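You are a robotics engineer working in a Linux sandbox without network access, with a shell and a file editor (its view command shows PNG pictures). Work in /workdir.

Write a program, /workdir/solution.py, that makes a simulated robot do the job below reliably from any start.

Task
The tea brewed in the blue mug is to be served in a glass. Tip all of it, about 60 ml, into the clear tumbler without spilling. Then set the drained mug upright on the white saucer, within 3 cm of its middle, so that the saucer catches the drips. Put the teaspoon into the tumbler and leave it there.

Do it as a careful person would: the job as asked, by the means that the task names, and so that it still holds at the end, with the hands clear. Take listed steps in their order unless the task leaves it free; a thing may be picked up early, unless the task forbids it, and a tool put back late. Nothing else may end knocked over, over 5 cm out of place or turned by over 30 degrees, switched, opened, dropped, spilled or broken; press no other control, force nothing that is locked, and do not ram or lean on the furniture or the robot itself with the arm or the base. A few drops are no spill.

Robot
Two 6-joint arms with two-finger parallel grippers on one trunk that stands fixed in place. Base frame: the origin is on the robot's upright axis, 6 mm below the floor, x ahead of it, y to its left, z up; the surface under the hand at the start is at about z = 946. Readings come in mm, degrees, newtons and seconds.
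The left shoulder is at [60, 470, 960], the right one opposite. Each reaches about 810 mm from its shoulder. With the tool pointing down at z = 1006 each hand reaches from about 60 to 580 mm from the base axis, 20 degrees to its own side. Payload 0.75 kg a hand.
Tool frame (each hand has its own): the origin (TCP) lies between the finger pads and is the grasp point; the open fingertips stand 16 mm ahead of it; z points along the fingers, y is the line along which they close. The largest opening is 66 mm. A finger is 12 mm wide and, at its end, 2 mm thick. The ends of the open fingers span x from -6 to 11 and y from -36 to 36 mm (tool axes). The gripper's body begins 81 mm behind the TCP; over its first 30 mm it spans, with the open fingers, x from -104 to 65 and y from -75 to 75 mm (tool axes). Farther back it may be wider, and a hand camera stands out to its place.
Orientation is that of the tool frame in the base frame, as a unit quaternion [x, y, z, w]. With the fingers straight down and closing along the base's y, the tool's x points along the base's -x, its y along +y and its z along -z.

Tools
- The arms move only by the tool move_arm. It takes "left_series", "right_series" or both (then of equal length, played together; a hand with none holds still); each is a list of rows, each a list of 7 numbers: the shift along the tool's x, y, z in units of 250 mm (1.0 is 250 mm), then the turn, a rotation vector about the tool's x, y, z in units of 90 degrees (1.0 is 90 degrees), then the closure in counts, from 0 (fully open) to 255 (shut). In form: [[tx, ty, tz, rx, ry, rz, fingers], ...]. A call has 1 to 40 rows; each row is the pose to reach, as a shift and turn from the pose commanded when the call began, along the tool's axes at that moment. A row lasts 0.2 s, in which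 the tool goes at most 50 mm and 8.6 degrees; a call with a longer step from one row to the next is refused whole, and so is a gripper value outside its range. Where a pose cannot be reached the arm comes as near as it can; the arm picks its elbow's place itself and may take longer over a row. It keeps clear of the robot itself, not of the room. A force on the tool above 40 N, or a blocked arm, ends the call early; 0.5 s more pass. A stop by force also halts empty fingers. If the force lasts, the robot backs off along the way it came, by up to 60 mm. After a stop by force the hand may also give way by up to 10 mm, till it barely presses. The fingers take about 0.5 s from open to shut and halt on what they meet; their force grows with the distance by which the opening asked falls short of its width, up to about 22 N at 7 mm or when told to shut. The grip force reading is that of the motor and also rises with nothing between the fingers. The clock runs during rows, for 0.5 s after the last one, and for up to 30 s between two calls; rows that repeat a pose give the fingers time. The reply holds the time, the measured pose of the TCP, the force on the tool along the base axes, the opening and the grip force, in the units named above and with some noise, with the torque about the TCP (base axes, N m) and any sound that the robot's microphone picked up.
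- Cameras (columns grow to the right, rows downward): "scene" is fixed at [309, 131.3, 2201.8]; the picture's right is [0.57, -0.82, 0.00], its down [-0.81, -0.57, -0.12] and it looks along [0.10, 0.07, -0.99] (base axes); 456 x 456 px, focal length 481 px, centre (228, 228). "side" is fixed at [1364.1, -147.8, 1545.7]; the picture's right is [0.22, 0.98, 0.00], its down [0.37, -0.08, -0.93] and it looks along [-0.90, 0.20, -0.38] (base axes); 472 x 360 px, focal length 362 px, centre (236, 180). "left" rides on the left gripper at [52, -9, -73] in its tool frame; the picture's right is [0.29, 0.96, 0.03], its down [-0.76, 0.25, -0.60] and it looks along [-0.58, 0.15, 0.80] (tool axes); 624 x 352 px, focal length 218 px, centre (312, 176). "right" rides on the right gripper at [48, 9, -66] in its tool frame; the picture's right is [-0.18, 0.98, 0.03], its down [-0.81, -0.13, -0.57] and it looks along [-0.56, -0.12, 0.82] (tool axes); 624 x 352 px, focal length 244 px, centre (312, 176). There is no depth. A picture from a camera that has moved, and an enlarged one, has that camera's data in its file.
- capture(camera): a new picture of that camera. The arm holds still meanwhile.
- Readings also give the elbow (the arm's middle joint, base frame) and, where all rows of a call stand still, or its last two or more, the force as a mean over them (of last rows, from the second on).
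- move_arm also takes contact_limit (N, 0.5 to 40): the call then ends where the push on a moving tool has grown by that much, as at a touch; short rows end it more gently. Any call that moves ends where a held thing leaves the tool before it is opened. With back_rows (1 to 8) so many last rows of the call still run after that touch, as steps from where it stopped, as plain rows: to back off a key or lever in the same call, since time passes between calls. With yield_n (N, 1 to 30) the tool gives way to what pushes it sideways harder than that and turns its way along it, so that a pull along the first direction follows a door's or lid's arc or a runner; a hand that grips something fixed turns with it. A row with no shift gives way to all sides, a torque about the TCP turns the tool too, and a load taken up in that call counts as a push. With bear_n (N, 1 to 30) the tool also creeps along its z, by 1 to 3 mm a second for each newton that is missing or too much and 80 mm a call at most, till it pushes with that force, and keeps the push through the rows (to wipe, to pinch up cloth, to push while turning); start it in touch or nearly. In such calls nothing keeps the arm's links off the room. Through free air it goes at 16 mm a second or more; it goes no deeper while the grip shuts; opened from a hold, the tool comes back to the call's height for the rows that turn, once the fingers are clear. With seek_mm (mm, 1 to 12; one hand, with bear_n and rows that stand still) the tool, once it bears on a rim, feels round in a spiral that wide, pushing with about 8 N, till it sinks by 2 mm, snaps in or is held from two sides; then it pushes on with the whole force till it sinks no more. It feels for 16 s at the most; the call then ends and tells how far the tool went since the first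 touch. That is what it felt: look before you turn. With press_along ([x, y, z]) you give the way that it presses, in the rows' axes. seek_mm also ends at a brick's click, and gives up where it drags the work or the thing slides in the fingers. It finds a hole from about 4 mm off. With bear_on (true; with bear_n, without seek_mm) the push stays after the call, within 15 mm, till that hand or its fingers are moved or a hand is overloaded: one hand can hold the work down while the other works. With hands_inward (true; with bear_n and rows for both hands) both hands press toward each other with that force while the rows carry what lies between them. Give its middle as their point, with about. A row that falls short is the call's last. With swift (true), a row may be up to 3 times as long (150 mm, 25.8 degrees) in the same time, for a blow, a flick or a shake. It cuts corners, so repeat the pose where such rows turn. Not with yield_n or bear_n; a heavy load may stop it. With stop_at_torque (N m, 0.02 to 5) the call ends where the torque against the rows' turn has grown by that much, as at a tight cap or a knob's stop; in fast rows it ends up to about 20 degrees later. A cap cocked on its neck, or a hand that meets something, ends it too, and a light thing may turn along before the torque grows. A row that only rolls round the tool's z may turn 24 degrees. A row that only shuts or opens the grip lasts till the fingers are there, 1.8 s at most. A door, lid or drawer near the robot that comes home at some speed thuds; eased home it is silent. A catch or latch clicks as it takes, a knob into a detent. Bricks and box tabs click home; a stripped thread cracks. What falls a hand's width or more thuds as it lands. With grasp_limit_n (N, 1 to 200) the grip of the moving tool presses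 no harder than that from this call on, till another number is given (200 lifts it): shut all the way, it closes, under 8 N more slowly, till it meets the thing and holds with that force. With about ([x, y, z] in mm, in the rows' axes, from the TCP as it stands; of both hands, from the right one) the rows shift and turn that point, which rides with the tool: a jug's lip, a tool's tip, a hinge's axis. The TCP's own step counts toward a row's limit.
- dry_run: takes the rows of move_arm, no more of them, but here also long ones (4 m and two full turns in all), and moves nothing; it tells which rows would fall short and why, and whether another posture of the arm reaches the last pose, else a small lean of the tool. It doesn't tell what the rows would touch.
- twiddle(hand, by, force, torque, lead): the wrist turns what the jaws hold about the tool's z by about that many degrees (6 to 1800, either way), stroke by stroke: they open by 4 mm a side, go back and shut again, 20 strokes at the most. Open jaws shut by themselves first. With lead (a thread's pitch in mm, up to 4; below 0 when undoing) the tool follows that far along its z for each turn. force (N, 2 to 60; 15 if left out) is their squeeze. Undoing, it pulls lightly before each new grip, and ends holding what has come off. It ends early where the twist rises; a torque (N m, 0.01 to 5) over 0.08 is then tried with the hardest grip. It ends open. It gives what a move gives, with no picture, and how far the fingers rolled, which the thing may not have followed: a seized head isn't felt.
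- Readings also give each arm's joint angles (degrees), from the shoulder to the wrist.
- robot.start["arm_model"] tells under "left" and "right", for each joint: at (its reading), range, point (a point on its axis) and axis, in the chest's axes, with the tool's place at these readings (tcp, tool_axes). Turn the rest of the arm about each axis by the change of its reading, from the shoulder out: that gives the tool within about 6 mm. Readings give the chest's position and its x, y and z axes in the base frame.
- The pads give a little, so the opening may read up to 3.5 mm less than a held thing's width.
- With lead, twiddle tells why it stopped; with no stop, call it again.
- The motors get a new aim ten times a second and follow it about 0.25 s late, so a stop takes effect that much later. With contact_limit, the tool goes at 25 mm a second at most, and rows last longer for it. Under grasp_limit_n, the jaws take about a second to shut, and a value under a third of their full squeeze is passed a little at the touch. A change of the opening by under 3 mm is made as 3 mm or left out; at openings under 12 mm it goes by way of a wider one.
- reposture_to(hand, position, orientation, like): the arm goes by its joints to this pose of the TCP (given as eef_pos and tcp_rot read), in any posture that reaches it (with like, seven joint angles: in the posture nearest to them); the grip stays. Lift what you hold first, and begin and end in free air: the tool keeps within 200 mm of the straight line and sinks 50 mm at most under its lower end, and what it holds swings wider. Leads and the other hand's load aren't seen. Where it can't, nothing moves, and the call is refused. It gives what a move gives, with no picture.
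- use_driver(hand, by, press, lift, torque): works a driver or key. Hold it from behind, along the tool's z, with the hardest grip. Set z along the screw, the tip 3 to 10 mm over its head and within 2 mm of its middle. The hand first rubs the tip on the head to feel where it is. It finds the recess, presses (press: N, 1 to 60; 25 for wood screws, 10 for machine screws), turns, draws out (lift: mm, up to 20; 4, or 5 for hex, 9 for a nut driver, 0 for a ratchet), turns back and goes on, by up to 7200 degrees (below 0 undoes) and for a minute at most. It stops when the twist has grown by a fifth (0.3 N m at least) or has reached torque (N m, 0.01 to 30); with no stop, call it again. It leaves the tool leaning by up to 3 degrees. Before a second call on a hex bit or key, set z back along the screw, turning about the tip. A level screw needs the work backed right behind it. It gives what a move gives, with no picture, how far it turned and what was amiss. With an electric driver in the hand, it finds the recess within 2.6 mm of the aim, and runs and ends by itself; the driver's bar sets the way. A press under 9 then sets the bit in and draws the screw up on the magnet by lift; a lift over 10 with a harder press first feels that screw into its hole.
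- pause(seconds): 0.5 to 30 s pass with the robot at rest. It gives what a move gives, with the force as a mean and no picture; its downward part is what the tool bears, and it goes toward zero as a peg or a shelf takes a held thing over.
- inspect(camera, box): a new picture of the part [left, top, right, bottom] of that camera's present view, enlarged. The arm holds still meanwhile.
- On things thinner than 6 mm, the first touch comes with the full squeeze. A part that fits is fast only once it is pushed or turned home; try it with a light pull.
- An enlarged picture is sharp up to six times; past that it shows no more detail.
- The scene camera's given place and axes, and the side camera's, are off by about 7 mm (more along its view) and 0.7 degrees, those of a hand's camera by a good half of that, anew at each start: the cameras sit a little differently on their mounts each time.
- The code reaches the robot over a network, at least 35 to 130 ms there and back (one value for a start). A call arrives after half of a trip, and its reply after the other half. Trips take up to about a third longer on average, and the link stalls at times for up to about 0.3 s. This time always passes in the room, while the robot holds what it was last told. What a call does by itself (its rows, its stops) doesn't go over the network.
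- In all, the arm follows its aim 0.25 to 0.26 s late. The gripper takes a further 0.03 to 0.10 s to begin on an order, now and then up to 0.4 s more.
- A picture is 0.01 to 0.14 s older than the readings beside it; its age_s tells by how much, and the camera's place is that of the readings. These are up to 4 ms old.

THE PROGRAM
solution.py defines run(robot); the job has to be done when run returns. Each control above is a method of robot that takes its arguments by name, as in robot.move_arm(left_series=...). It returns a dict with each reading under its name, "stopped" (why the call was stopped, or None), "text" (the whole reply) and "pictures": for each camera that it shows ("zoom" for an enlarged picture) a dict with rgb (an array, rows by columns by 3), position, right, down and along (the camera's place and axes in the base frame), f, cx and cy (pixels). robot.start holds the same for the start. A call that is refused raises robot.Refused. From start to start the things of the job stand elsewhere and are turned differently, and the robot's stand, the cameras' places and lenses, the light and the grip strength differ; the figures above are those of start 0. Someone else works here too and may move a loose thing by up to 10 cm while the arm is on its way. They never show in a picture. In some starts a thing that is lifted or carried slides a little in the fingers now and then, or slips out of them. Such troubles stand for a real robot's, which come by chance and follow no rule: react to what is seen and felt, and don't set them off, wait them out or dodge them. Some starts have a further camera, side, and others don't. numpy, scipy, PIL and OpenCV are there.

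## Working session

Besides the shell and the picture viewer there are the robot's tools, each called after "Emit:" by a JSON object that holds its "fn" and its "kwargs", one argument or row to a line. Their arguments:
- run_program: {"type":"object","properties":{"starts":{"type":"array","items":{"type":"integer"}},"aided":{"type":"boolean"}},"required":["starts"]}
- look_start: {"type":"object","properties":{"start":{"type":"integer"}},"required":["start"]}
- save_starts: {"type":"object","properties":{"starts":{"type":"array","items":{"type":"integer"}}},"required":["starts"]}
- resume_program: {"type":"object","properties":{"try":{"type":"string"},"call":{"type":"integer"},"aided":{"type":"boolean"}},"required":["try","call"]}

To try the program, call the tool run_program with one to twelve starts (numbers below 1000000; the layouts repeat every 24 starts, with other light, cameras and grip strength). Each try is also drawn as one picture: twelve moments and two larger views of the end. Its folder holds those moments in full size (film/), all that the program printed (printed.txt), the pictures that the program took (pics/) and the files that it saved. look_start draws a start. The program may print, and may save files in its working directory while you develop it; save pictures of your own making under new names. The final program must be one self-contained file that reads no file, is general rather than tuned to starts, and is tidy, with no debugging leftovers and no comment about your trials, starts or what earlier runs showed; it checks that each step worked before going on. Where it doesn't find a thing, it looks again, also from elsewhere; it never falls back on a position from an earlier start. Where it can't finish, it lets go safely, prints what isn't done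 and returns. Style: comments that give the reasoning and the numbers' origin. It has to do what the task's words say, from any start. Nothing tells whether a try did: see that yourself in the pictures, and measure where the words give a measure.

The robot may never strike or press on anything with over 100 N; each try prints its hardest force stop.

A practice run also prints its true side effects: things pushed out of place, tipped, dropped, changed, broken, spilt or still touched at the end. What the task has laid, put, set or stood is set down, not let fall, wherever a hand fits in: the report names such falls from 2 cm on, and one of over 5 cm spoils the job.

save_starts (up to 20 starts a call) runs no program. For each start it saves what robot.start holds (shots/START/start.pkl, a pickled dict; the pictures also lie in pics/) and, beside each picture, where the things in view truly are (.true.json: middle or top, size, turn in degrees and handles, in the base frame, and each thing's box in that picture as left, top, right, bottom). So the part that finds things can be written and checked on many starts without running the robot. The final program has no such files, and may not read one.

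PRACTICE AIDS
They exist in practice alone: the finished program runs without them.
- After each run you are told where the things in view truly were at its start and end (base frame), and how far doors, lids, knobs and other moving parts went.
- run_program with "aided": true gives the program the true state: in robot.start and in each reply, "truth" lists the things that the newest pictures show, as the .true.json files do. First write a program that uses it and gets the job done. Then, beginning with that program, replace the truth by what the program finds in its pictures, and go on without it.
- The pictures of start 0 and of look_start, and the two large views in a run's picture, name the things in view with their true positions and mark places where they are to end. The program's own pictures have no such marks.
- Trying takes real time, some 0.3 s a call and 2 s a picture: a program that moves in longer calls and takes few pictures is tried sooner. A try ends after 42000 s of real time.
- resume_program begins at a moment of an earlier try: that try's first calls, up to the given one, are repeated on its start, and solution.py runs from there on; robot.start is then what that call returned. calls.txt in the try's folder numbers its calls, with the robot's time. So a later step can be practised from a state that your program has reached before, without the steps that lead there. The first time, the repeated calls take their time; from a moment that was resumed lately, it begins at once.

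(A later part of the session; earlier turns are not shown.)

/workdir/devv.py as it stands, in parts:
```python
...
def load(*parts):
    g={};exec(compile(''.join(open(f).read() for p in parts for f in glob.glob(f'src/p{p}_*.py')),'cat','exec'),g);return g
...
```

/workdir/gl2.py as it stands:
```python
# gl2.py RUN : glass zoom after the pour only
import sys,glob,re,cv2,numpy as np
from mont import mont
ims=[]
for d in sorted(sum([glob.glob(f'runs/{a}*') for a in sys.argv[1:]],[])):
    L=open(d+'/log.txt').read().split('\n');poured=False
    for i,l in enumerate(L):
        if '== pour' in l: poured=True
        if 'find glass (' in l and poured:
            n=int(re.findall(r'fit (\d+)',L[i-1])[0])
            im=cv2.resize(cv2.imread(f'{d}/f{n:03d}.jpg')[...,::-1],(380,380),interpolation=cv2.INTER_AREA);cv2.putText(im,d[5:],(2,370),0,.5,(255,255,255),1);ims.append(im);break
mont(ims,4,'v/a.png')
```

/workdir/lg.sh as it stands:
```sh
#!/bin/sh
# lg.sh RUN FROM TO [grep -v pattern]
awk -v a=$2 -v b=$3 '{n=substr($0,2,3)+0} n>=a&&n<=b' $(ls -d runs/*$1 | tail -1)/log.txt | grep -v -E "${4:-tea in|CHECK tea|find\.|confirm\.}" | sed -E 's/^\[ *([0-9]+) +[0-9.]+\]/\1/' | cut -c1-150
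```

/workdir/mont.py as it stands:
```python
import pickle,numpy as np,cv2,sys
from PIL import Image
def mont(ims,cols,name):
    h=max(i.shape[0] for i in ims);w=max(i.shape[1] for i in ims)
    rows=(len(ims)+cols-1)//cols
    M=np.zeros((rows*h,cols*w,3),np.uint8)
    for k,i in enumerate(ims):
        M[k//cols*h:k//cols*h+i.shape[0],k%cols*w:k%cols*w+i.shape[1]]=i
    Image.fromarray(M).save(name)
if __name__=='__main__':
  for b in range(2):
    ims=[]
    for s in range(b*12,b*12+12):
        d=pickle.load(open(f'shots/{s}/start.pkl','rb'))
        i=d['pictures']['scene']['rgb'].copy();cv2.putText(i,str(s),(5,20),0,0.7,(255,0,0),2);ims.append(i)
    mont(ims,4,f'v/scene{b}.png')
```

```bash
cd /workdir && (./lg.sh 037_start115 100 118 'fit '; echo; ./lg.sh 037_start115 191 208 'fit '; echo;  ./lg.sh 037_start115 230 245 'fit '; echo; ./lg.sh 037_start115 268 284 'fit ') | cut -c1-140; python3 - <<'EOF'
import pickle
for n,k,t in pickle.load(open('/workdir/runs/037_start115/texts.pkl','rb')):
    if n in (116,206,282): print(n,[l[:170] for l in t.split('\n') if 'stop' in l or 'grip_w' in l or 'sound' in l or 'hear' in l])
EOF
```

```text
101   learn left d [-1.3 -1.1 1.0 0.5 0.1 0] res [0.5 0.3 0.1 -2.9 -2.1 -0.5] slip  sc 1.7
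102  move l 3 at [416 164 971] off [1.9 -1.2 1.5 -0.4 0 -0.3] q [-28 3 111 -39 36 -70] w 28.1 
103  move l 1 at [415 165 968] off [0.4 -0.6 -1.3 -0.1 0.2 -0.4] q [-28 3 112 -39 36 -70] w 28.1 
104  move l 2 at [415 165 966] off [0.3 0 0.6 -0.1 0 -0.2] q [-28 3 112 -39 35 -69] w 28.1 T
105  move l 2 at [413 166 962] off [-1.4 0.4 0.1 -0.2 0.1 -0.4] q [-28 3 113 -40 35 -68] w 28.1 T
106  move l 2 at [414 166 961] off [-0.8 0.2 3.4 -0.3 0 -0.3] q [-28 3 113 -40 34 -68] w 28.1 T
107  move l 4 at [414 165 961] off [0.1 -0.5 7.4 -0.6 -0.2 -0.2] q [-28 3 113 -41 34 -67] w 28.1 T
109  open 16.0 15.9
110  move l 2 at [415 164 961] off [0.8 -1.2 3.5 -0.8 -0.5 -0.2] q [-28 3 113 -42 34 -67] w 15.9 T
111  move l 4 at [415 164 958] off [0.4 -1.1 3.9 -0.9 -0.2 0.0] q [-28 4 114 -42 33 -66] w 15.7 T
112  move l 4 at [415 164 958] off [0.5 -1.0 7.9 -1.2 -0.2 0.2] q [-28 4 114 -43 33 -66] w 15.4 T
114    TRUTH teaspoon [431, 175, 956] 78 13 [946, 967] [[427, 157, 956]]
114  open 0.0 4.1
115    TRUTH teaspoon [430, 175, 956] 78 13 [946, 967] [[427, 157, 956]]
115 == lift
116    TRUTH teaspoon [432, 171, 956] 80 5 [948, 965] [[429, 152, 956]]
116 STOPPED move_arm stopped in row 5 (left hand): the held thing left the tool; the commanded pose is now the measured one
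117  move l 6 at [416 165 998] off [2.0 -0.7 -4.8 -1.5 -1.1 -0.2] q [-27 0 110 -37 38 -72] w 0.0 
117 TROUBLE in carry the left arm stopped in row 5 (left hand): the held thing left the tool; the commanded pose is now the measured one
117 == recover
118  move l 5 at [406 185 1026] off [0.1 -0.3 1.3 -0.4 -0.1 -0.1] q [-25 -5 110 -36 43 -73] w 0.0 

192   learn right d [-0.9 -2.1 -0.4 0.1 0 0.1] res [0.6 1.7 -0.6 -0.4 1.0 -0.2] slip  sc 1.6
193  move r 2 at [413 -64 971] off [-0.2 0.2 1.7 0.1 0 0.2] q [47 37 51 6 80 -23] w 28.1 
194  move r 1 at [414 -63 970] off [0.1 1.0 0.9 0.1 0 0.2] q [47 38 51 6 80 -23] w 28.1 
195  move r 3 at [412 -64 961] off [-1.1 -0.3 -4.2 -0.4 0.3 0.0] q [47 38 52 6 79 -23] w 28.1 T
196  move r 1 at [413 -64 960] off [-0.5 -0.3 -1.1 -0.3 0.3 0.1] q [47 38 52 6 78 -24] w 27.8 T
197  move r 2 at [413 -64 960] off [-0.2 0 2.9 0.3 -0.1 0.1] q [47 37 53 6 77 -24] w 27.8 T
198  move r 3 at [414 -64 960] off [0 0 6.7 0.4 -0.3 -0.1] q [47 37 54 6 77 -24] w 27.8 T
200  open 16.0 15.7
201  move r 2 at [415 -63 961] off [1.1 0.3 4.3 0.6 -0.4 -0.1] q [47 37 54 6 77 -24] w 15.7 T
202  move r 4 at [415 -63 960] off [1.9 0.7 8.1 1.0 -0.7 0] q [47 37 54 6 76 -24] w 15.7 T
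204    TRUTH teaspoon [437, -17, 957] 75 20 [944, 969] [[432, -36, 957]]
204  open 0.0 5.8
205 == lift
206    TRUTH teaspoon [419, -25, 956] 75 13 [946, 967] [[414, -44, 956]]
206 STOPPED move_arm stopped in row 7 (right hand): the held thing left the tool; the commanded pose is now the measured one
207  move r 7 at [393 -71 995] off [3.3 1.1 -7.5 0.2 -0.3 0] q [49 32 55 5 80 -22] w 0.0 
207 TROUBLE in carry the right arm stopped in row 7 (right hand): the held thing left the tool; the commanded pose is now the measured one
207 == recover
208  move r 5 at [392 -78 1030] off [1.6 1.3 1.0 0.4 -0.2 0.2] q [48 31 50 6 86 -22] w 0.0 

231   learn right d [-1.2 -1.6 -0.1 0 0.1 -0.2] res [0.7 0.2 -1.0 -1.4 -0.6 1.2] slip  sc 1.9
232  move r 2 at [405 -57 973] off [0.2 0.8 1.9 0.2 -0.2 0.0] q [45 36 55 15 78 -4] w 27.5 
233  move r 1 at [404 -58 969] off [-0.8 0.2 -2.6 -0.2 0.2 0.0] q [45 36 55 15 78 -4] w 27.5 
234  move r 1 at [404 -57 971] off [-0.3 0.6 -0.5 0 0.1 0.0] q [45 36 55 15 78 -4] w 27.5 
235  move r 2 at [404 -57 968] off [-0.2 0.8 1.4 0.3 0 0.0] q [45 36 56 15 77 -5] w 27.5 T
236  move r 3 at [405 -57 968] off [0.1 0.6 5.3 0.4 -0.1 -0.1] q [45 36 56 15 77 -5] w 27.0 T
238  open 16.0 16.5
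239  move r 2 at [406 -57 968] off [1.1 1.1 0 0 0 0.0] q [45 36 55 15 78 -4] w 16.5 T
240  move r 2 at [405 -58 967] off [0.4 0.1 2.9 0.2 -0.1 -0.2] q [45 36 56 15 77 -5] w 16.5 T
241  move r 3 at [405 -58 967] off [0.5 0.1 6.9 0.2 -0.1 -0.2] q [45 36 56 15 77 -5] w 16.2 T
243  open 0.0 0.0
245  open 28.0 28.1
245 TROUBLE in take the jaws shut to 0.0 mm, which is not the spoon

269   learn right d [-0.5 0.2 1.1 -0.1 0 0] res [1.3 -0.4 -3.0 -1.0 0.7 -0.3] slip  sc 2.0
270  move r 2 at [394 -69 969] off [0.6 0.8 0 -0.1 0 -0.2] q [52 31 61 -4 75 19] w 28.1 
271  move r 2 at [393 -71 961] off [-0.3 -1.1 -4.6 -0.6 0.4 -0.1] q [52 32 63 -4 74 19] w 28.1 T
272  move r 1 at [393 -71 961] off [-0.4 -1.1 -0.6 -0.1 0 -0.2] q [52 31 64 -4 73 19] w 28.1 T
273  move r 2 at [393 -71 961] off [-0.3 -1.1 3.5 0 -0.1 -0.1] q [52 31 64 -4 73 19] w 28.1 T
274  move r 4 at [393 -71 961] off [-0.2 -1.0 7.4 0.1 -0.2 -0.1] q [52 31 64 -4 72 19] w 28.1 T
276    TRUTH teaspoon [421, -26, 956] 61 18 [945, 968] [[412, -43, 956]]
276  open 16.0 15.9
277  move r 2 at [394 -70 961] off [0.9 0 4.2 0.4 -0.4 0] q [52 31 64 -4 72 19] w 16.2 T
278  move r 4 at [395 -69 961] off [1.7 1.0 7.9 0.7 -0.7 0] q [52 31 64 -5 72 19] w 16.2 T
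280    TRUTH teaspoon [427, -30, 961] 45 92 [939, 982] [[413, -44, 959]]
280  open 0.0 1.7
281 == lift
282    TRUTH teaspoon [390, -29, 956] 44 13 [946, 967] [[376, -43, 956]]
282 STOPPED move_arm stopped in row 7 (right hand): the held thing left the tool; the commanded pose is now the measured one
283  move r 7 at [371 -77 1004] off [1.1 1.5 1.1 0.3 -0.2 0] q [53 26 63 -5 78 21] w 0.0 
283 TROUBLE in carry the right arm stopped in row 7 (right hand): the held thing left the tool; the commanded pose is now the measured one
283 == recover
284  move r 5 at [364 -80 1039] off [0 1.7 1.7 0.6 -0.3 0] q [54 24 59 -5 83 21] w 0.0 
116 ['left_grip_width: 0.0', 'right_grip_width: 66.1', 'stopped in row 5 (left hand): the held thing left the tool; the commanded pose is now the measured one']
206 ['left_grip_width: 66.1', 'right_grip_width: 0.0', 'stopped in row 7 (right hand): the held thing left the tool; the commanded pose is now the measured one']
282 ['left_grip_width: 66.1', 'right_grip_width: 0.0', 'stopped in row 7 (right hand): the held thing left the tool; the commanded pose is now the measured one']
```

```bash
cd /workdir && ./lg.sh 037_start114 20 47 'approach' | cut -c1-170; python3 gl2.py 037
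```

```text
20   fit 12 confirm.examine v0.91 s0.87 blue [0.7 0.6 -2.9 0 0 0.0]
20   learn left d [0.3 0 0.7 -1.2 0.1 0.9] res [-0.3 1.1 0.5 2.7 1.6 -2.9] slip  sc 1.8
21  move l 1 at [649 61 1001] off [-0.7 0.6 2.8 -0.5 -0.9 0.3] q [-41 40 62 63 23 -49] w 24.0 
22  move l 1 at [649 60 1000] off [-0.3 0.2 1.4 -0.4 -0.7 0.1] q [-41 40 62 62 23 -48] w 24.0 
23    TRUTH blue mug [677, 110, 994] -91 0 [946, 1041] [[677, 57, 1002]]
23  move l 5 at [671 50 991] off [-1.5 -2.9 2.4 -0.7 -0.8 -0.4] q [-40 46 52 55 23 -39] w 23.7 
24    TRUTH blue mug [683, 110, 994] -90 0 [946, 1041] [[683, 56, 1002]]
24  move l 5 at [683 50 987] off [-0.9 -2.2 2.5 -0.5 -1.1 -0.3] q [-39 49 47 52 24 -35] w 15.7 T
25    TRUTH blue mug [685, 109, 994] -92 1 [946, 1042] [[683, 55, 1002]]
25  open 0.0 10.2
26 == lift
27    TRUTH blue mug [648, 137, 994] -100 2 [944, 1044] [[639, 84, 1001]]
27  move l 11 at [640 78 986] off [0.4 1.8 1.6 -0.2 -1.0 -0.1] q [-40 37 70 75 20 -61] w 9.6 T
27   held mug [630.7 77.8 996.4] tilt 1.0 yaw -116.6 TRUE-BELIEF [15.2 -2.0 -1.4]
28    TRUTH blue mug [648, 132, 1039] -101 1 [991, 1087] [[638, 80, 1047]]
28  move l 6 at [640 74 1033] off [0.2 -1.4 3.3 -1.7 -1.1 0.0] q [-40 35 66 60 22 -46] w 9.9 
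28   held mug [630.4 74.8 1043.1] tilt 2.0 yaw -116.4 TRUE-BELIEF [14.4 -3.0 -2.1]
29    TRUTH blue mug [648, 133, 1039] -101 1 [991, 1087] [[638, 80, 1047]]
29   fit 14 lift.sight_mug v1.00 s0.60 blue [-0.5 -0.1 -0.9 0 -2.1 0.1]
29   learn left d [6.3 3.1 7.4 1.7 -1.4 0.7] res [3.4 3.5 -5.3 -0.3 -1.0 2.6] slip [-4.2 1.3 9.8 -13.7 -4.7 3.0] sc 6.7
29   held mug [645.0 71.7 1049.1] tilt 13.9 yaw -105.7 TRUE-BELIEF [-0.2 0.1 -8.1]
29 plan 0.64 1.0 (2, '[585 308 1122]')
30   fit 15 confirm.examine v1.00 s0.98 dark [-1.2 -2.1 5.7 0 0 0.0]
31    TRUTH blue mug [555, 260, 1019] -73 15 [957, 1080] [[572, 210, 1033]]
31  move l 11 at [583 207 1030] off [0.8 0.1 -0.8 -1.1 -0.7 0.2] q [-39 17 89 60 41 -68] w 9.9 
31   held mug [585.7 202.8 1039.3] tilt 1.3 yaw -79.8 TRUE-BELIEF [-6.8 -1.0 -12.3]
31 == pour
32    TRUTH blue mug [554, 261, 1019] -73 15 [958, 1081] [[571, 211, 1033]]
32  move l 1 at [582 208 1030] off [-0.2 1.2 -0.4 -1.1 -0.7 0.5] q [-39 17 90 60 41 -69] w 9.9 
32   held mug [584.7 203.9 1039.8] tilt 1.3 yaw -79.5 TRUE-BELIEF [-6.8 -1.1 -12.8]
33   fit 16 pour.sight_mug v0.67 s0.37 blue [0.3 -0.2 -0.4 -0.2 0.1 0.6]
33   held mug [584.7 203.9 1039.8] tilt 1.3 yaw -79.5 TRUE-BELIEF [-6.8 -1.1 -12.8]
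34   fit 17 confirm.examine v1.00 s0.97 dark [-1.3 -2.2 6.0 0 0 0.0]
35    TRUTH blue mug [571, 272, 1090] -68 57 [1006, 1175] [[588, 243, 1132]]
35  move l 16 at [596 246 1116] off [-0.3 -1.1 5.0 -0.4 -1.1 0.1] q [-21 10 79 -11 37 -31] w 9.6 
35   held mug [601.8 249.4 1124.8] tilt 45.0 yaw -71.4 TRUE-BELIEF [-7.0 -14.6 1.2]
36   fit 18 pour.sight_mug v0.62 s0.65 blue [0.5 -0.9 0.6 -0.3 1.8 -0.2]
36   learn left d [-6.1 -14.9 -0.6 -3.5 2.7 -1.1] res [1.6 1.4 -3.8 -2.2 1.7 -0.9] slip [-2.3 0.9 11.2 -10.2 -0.1 2.2] sc 7.6
36   held mug [596.7 234.2 1122.0] tilt 53.4 yaw -69.8 TRUE-BELIEF [-1.8 0.6 4.0]
37    TRUTH blue mug [571, 272, 1091] -68 57 [1006, 1175] [[588, 242, 1133]]
37   fit 19 confirm.examine v0.00 s0.00 dark [0 0 0 0 0 0.0]
38    TRUTH blue mug [581, 306, 1098] -63 59 [1014, 1182] [[600, 279, 1141]]
38  move l 4 at [602 267 1124] off [-1.3 0.2 -2.0 -0.2 -0.1 0.1] q [-17 8 80 -11 36 -32] w 9.6 
38   held mug [608.3 270.6 1130.6] tilt 55.2 yaw -64.7 TRUE-BELIEF [-1.5 0.2 4.4]
39   fit 20 pour.sight_mug v0.60 s0.65 blue [0.3 0.3 0.3 2.3 0.8 1.0]
39   learn left d [0.2 1.0 0.1 -0.1 -0.1 0.1] res [1.1 1.8 -4.7 -1.3 0.4 -0.2] slip [-3.0 0.9 10.8 -9.0 2.1 1.2] sc 7.0
39   held mug [609.1 272.6 1131.3] tilt 57.5 yaw -63.4 TRUE-BELIEF [-2.2 -1.8 3.7]
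40   fit 21 confirm.examine v0.16 s0.89 dark [0.5 -1.0 -0.2 0 0 0]
41    TRUTH blue mug [581, 305, 1096] -65 56 [1012, 1181] [[600, 277, 1139]]
41  move l 2 at [602 267 1122] off [-0.8 0.5 -2.8 -0.3 0.2 -0.1] q [-19 8 81 -7 34 -35] w 9.6 
41   held mug [608.9 270.9 1129.7] tilt 55.4 yaw -64.5 TRUE-BELIEF [-2.0 -2.1 3.3]
42    TRUTH blue mug [605, 364, 1136] 15 112 [1054, 1218] [[637, 378, 1178]]
42  move l 13 at [637 361 1162] off [0.3 2.7 1.6 0.7 -1.4 0.2] q [6 17 73 -71 56 -23] w 9.3 
42   held mug [644.6 368.5 1161.5] tilt 110.9 yaw 12.7 TRUE-BELIEF [-0.8 1.2 10.5]
43    TRUTH blue mug [606, 363, 1137] 16 112 [1056, 1219] [[637, 378, 1179]]
44    TRUTH blue mug [566, 264, 1032] -84 12 [974, 1089] [[573, 211, 1043]]
44  move l 31 at [581 206 1032] off [-1.4 -1.1 1.9 -1.4 -0.5 0.4] q [-39 16 90 63 40 -68] w 9.3 
45    TRUTH blue mug [566, 263, 1031] -84 12 [974, 1089] [[573, 211, 1042]]
45   fit 22 pour.sight_mug v0.76 s0.92 blue [0.3 0 -2.3 1.5 -1.0 1.2]
45   learn left d [-1.1 -1.7 -2.1 -0.2 0.3 -0.4] res [0.5 0.8 -2.4 0 0.4 -1.1] slip [-2.1 1.0 10.7 -7.5 3.6 2.4] sc 6.8
45   held mug [583.7 201.3 1039.0] tilt 10.4 yaw -82.5 TRUE-BELIEF [-3.8 1.5 -3.0]
45 CHECK tea_shows 0.3310127258300781
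45 == advance
45 plan 1.8 1.0 (1, '[421 133 946]')
46   fit 23 confirm.examine v0.70 s1.00 pale [0.3 0.8 -2.0 0 0 0.0]
47    TRUTH blue mug [418, 122, 1033] -81 2 [984, 1083] [[427, 69, 1041]]
47  move l 12 at [430 63 1030] off [-0.5 -1.2 -0.6 -1.1 0 -0.2] q [-68 24 84 74 69 -86] w 9.3 
47   held mug [433.4 59.7 1039.5] tilt 1.1 yaw -80.2 TRUE-BELIEF [0.5 1.1 -4.5]
47 == stand_on_saucer
```

View /workdir/v/a.png

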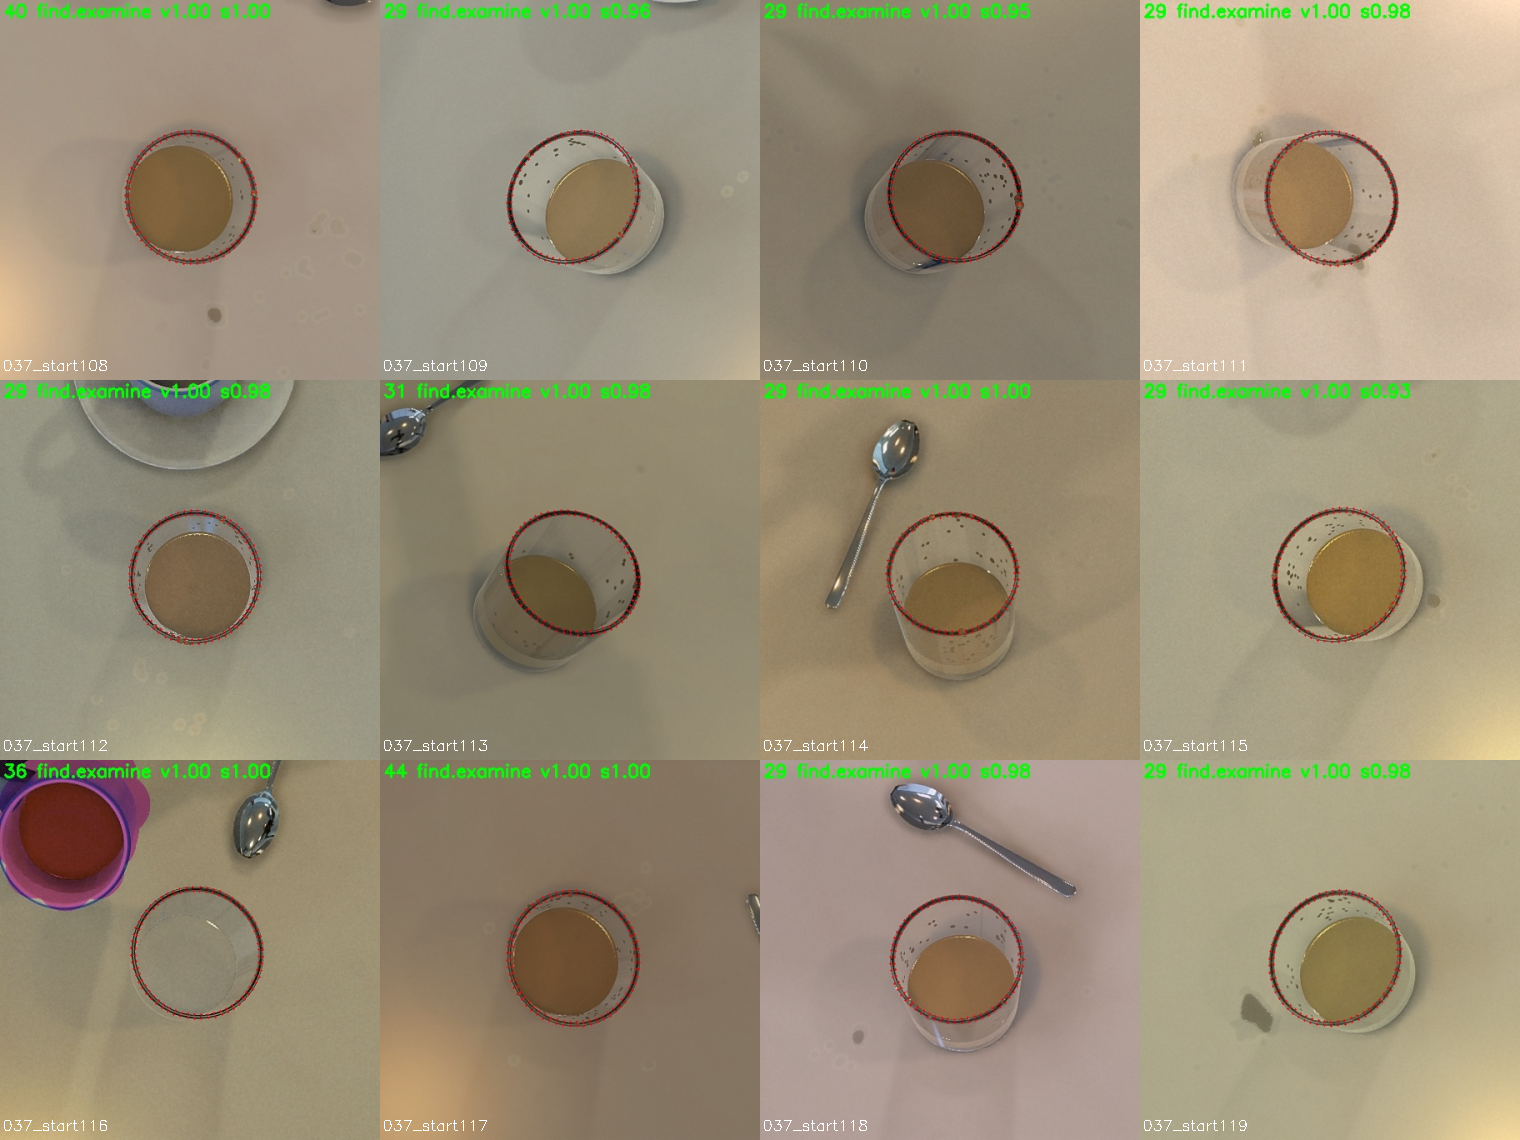

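```bash
cd /workdir && cat build.sh && cat ed.py && cat src/p4_table.py
```

```text
#!/bin/sh
cd /workdir; cat src/p[1-9]_*.py > solution.py
[ "$1" = dev ] && cat devhook.py >> solution.py
python3 -c "import ast;ast.parse(open('/workdir/solution.py').read())"; wc -l solution.py
def sub(p,a,b):
    import glob
    p=glob.glob(f'src/p{p}_*')[0] if isinstance(p,int) else p
    s=open(p).read();assert s.count(a)==1,(p,s.count(a),a);open(p,'w').write(s.replace(a,b))
def span(p,a,z,b):
    import glob
    p=glob.glob(f'src/p{p}_*')[0] if isinstance(p,int) else p
    s=open(p).read();assert s.count(a)==1,(p,s.count(a),a);i=s.index(a);j=s.index(z,i+1) if z else len(s);open(p,'w').write(s[:i]+b+s[j:])
# ---------------------------------------------------------------- the table, seen from above
class Table:
    """Where the things stand, as the overhead camera shows them."""

    # The part of the table that is searched: a little more than both arms reach.
    LOW, HIGH, GRAIN = (150.0, -1100.0), (950.0, 1100.0), 2.5

    def __init__(self, robot, arms):
        self.robot, self.arms = robot, arms
        self.rise = 0.0         # correction of the camera's height
        self.places, self.fits = {}, {}
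        self.bare, self.others = None, []
        self.whole = self.prepared(robot.start['pictures']['scene'])

    def prepared(self, picture, fingers_of=None):
        """The picture with the arms marked as hidden, but for the fingers of one of them."""
        view = View.of(picture)
        view.pose[2, 3] += self.rise
        for arm in self.arms:
            balls = arm.balls(fingers=arm is not fingers_of)
            radii = (balls[:, 3] + 3) * view.f / view.local(balls[:, :3])[:, 2]
            for (u, v), radius in zip(view.project(balls[:, :3]), radii):
                cv2.circle(view.hidden, (int(u), int(v)), int(radius), 1, -1)
        return view

    def capture(self, camera):
        return self.prepared(self.robot.capture(camera=camera)['pictures'][camera])

    def zoom(self, point, half, fingers_of=None):
        """A new, enlarged picture of `half` mm around a point."""
        size = np.array(self.whole.hidden.shape[::-1])
        side = int(min(2 * half * self.whole.f / self.whole.local(point)[2], size.min()))
        left, top = np.clip(self.whole.project(point) - side / 2, 0, size - side).astype(int).tolist()
        reply = self.robot.inspect(camera='scene', box=[left, top, left + side, top + side])
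        return self.prepared(reply['pictures']['zoom'], fingers_of)

    def candidates(self, name, view, count=3):
        """The likeliest places of a thing in a picture of the table, best first."""
        height = {'mug': 60.0, 'glass': GLASS_H, 'saucer': SAUCER_H, 'spoon': 8.0}[name]
        view = view.from_above(self.LOW, self.HIGH, TABLE + height, self.GRAIN)
        if name in ('glass', 'saucer'):
            outline, kind, step = LOOKS[name]

            def bold(eye):
                # The glass's rim is about a pixel wide here, and blur spreads its edges.
                points, normals = outline(eye)
                return points + (0.7 * self.GRAIN if name == 'glass' else 0.0) * normals, normals

            middle = standing(np.append(np.add(self.LOW, self.HIGH) / 2, TABLE))
            reach = np.array(view.hidden.shape[::-1]) // 2
            return [pose for _, pose in view.search((bold, kind, step / 2), [middle], reach, 1.0, count)]
        score, yaws = self.blue_patches(view) if name == 'mug' else self.spoon_shapes(view)
        found = []
        for _ in range(count):
            u, v = cv2.minMaxLoc(score)[3]
            found.append(standing(view.at_height(np.array([u, v]), TABLE + height) - height * UP, yaws[v, u]))
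            cv2.circle(score, (u, v), int(90 / self.GRAIN), -9.0, -1)
        return found

    def blue_patches(self, view):
        """Nothing else on the table is as blue as the mug: 0.3 above the table in the blue shade."""
        shade, light, free = view.shade('blue'), -view.shade('dark'), view.hidden == 0
        table = np.median(shade[free & (light > np.median(light[free]))])
        blue = np.clip(shade - table - 0.3, 0, 0.5) ** 2 * free
        return cv2.GaussianBlur(blue, (0, 0), 35 / self.GRAIN), np.zeros(shade.shape)

    def spoon_shapes(self, view):
        """A spoon differs from the table along its handle and in its bowl, and has bare table all
        round it, which a seam or an edge has not. Returns the best agreement and its yaw, per pixel."""
        behind = np.log(cv2.medianBlur(view.rgb, 31)[..., 1].astype(np.float32) + 12)
        differs = np.abs(np.log(view.rgb[..., 1].astype(np.float32) + 12) - behind)
        differs = np.clip(differs / 0.15 - 0.3, 0, 1) * (view.hidden == 0)
        u, v = np.meshgrid(*[np.arange(-38, 39) * self.GRAIN] * 2)
        scores = []
        for c, s, _ in heading(np.arange(0, 360, 4.0)):
            x, y = c * u - s * v, np.abs(s * u + c * v)
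            gap = np.hypot(np.maximum(np.abs(x) - SPOON_HALF, 0), np.maximum(y - np.interp(x, *SPOON.T[:2]), 0))
            band = (gap > 6) & (gap < 20)
            parts = (((gap == 0) & (x < 23), 1), ((gap == 0) & (x >= 23), 1),
                     (band, -2), (band & (y < 6), -1))
            kernel = sum(weight * part / part.sum() for part, weight in parts)
            scores.append(cv2.filter2D(differs, -1, kernel.astype(np.float32)))
        return np.max(scores, 0), 4.0 * np.argmax(scores, 0)

    def examine(self, name, guess, reach, yaws=(0,)):
        """Look closely for a thing at the height of a guess and within `reach` mm of it."""
        look = LOOKS[name]
        middle = self.whole.trace(look[0], guess)[0].mean(0)
        view = self.zoom(middle, 85 + reach)
        scale = view.f / view.local(middle)[2]
        start = view.search(look, [guess @ turn('z', yaw) for yaw in yaws], reach * scale, 2.0)[0][1]
        start[:3, 3] = view.at_height(view.project(start[:3, 3]), guess[2, 3])
        # A free height takes up a size that is a few percent off, and tells the camera's own height.
        fit = view.fit(look, start, [10, 10, 25, 0.01, 0.01, 10 if name in ('mug', 'spoon') else 0.01])
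        seen = view.trace(look[0], fit.pose)[0].mean(0)
        fit.above = fit.pose[2, 3] - guess[2, 3]
        fit.pose[:3, 3] += view.at_height(view.project(seen), seen[2] - fit.above) - seen
        fit.view = view
        return fit

    @staticmethod
    def toward_handle(view, mug):
        """The mug's pose, turned so that its handle covers the blue that shows beside its body."""
        blue = view.shade('blue')
        blue = np.clip(blue - np.median(blue) - 0.15, -0.1, 0.3) * (view.hidden == 0)
        rims = [(MUG_R + 3) * heading(np.arange(0, 360, 10.0)) + z * UP for z in (0, MUG_H)]
        cv2.fillConvexPoly(blue, cv2.convexHull(view.project(apply(mug, np.vstack(rims))).astype(np.int32)), 0)
        poses = mug @ turn('z', np.arange(360.0))
        covered = values_at(cv2.GaussianBlur(blue, (0, 0), 4), view.project(apply(poses, handle_line(30))))
        return poses[np.argmax(covered.sum(1))]

    def find(self, name, views):
        """Search the pictures for a thing and note its place. Returns whether it was found."""
        yaws = (-4, -2, 0, 2, 4, 176, 178, 180, 182, 184) if name == 'spoon' else (0,)
        for guess in (guess for view in views for guess in self.candidates(name, view)):
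            fit = self.examine(name, guess, 80 if name == 'mug' else 30, yaws)
            if name == 'mug':
                on_saucer = 'saucer' in self.places and apart(fit.pose, self.places['saucer']) < SAUCER_R
                guess = shift(z=SAUCER_FLOOR * on_saucer) @ self.toward_handle(fit.view, fit.pose)
                fit = self.examine(name, guess, 8, range(-5, 6))
            if fit.in_view >= 0.6 and fit.support >= (0.5 if name == 'spoon' else 0.6) and abs(fit.above) < 70:
                self.places[name], self.fits[name] = fit.pose, fit
                return True
        return False

    def confirm(self, name):
        """Make sure that nobody has moved a thing, as far as the arms leave it in view."""
        place = self.places[name]
        fit = self.examine(name, place, 4)
        if fit.in_view > 0.4 and (fit.support < 0.35 or apart(fit.pose, place) > 7):
            raise Trouble(f'the {name} is no longer where it was')

    def level(self):
        """The rims' sizes in the picture tell how high the camera is above the table."""
        rise = -np.median([fit.above for name, fit in self.fits.items() if name != 'spoon'] or [0.0])
        for name, fit in self.fits.items():
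            seen = fit.view.trace(LOOKS[name][0], fit.pose)[0].mean(0)
            sight = seen - self.whole.pose[:3, 3]
            self.places[name] = shift(*(-rise * sight[:2] / sight[2])) @ fit.pose
        self.rise += rise
        self.whole.pose[2, 3] += rise

    def chart(self):
        """Note where the table is bare, and what else stands on it. Bare table has no edges and is
        about as bright as beside the things, which floor and robot are not."""
        view = self.whole.from_above(self.LOW, self.HIGH, TABLE, self.GRAIN)
        shade = cv2.GaussianBlur(np.log(view.rgb.astype(np.float32) + 12), (0, 0), 1.0)
        edges = np.abs(shade - cv2.GaussianBlur(shade, (0, 0), 2.5)).max(2) > 0.06
        around = view.project(apply(np.array(list(self.places.values())), 100 * heading(np.arange(0, 360, 10.0))))
        dim = shade[..., 1] < np.median(values_at(shade[..., 1], around)) - 0.4
        taken = (edges | dim | (view.hidden > 0)).astype(np.uint8)
        taken[[0, -1]] = taken[:, [0, -1]] = 1
        self.bare = view, cv2.distanceTransform(1 - taken, cv2.DIST_L2, 3) * self.GRAIN
        # Heights don't show from above. Roundish things of a cup's size are taken to be tall.
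        self.others = []
        shown = taken * (cv2.dilate(view.hidden, disc(5)) == 0)
        count, labels = cv2.connectedComponents(cv2.morphologyEx(shown, cv2.MORPH_CLOSE, np.ones((7, 7))))
        for label in range(1, count):
            hull = cv2.convexHull(np.argwhere(labels.T == label))
            centre, radius = cv2.minEnclosingCircle(hull)
            place = standing(view.at_height(np.array(centre), TABLE + 50))
            if (25 < radius * self.GRAIN < 85 and cv2.contourArea(hull) > 1.3 * radius ** 2
                    and view.shows(np.array(centre))
                    and all(apart(place, known) > 80 for known in self.places.values())):
                self.others.append((*place[:2, 3], radius * self.GRAIN, 110.0))

    def room(self, points):
        """How far bare table reaches around each point."""
        view, distance = self.bare
        return values_at(distance, view.project(points))
```

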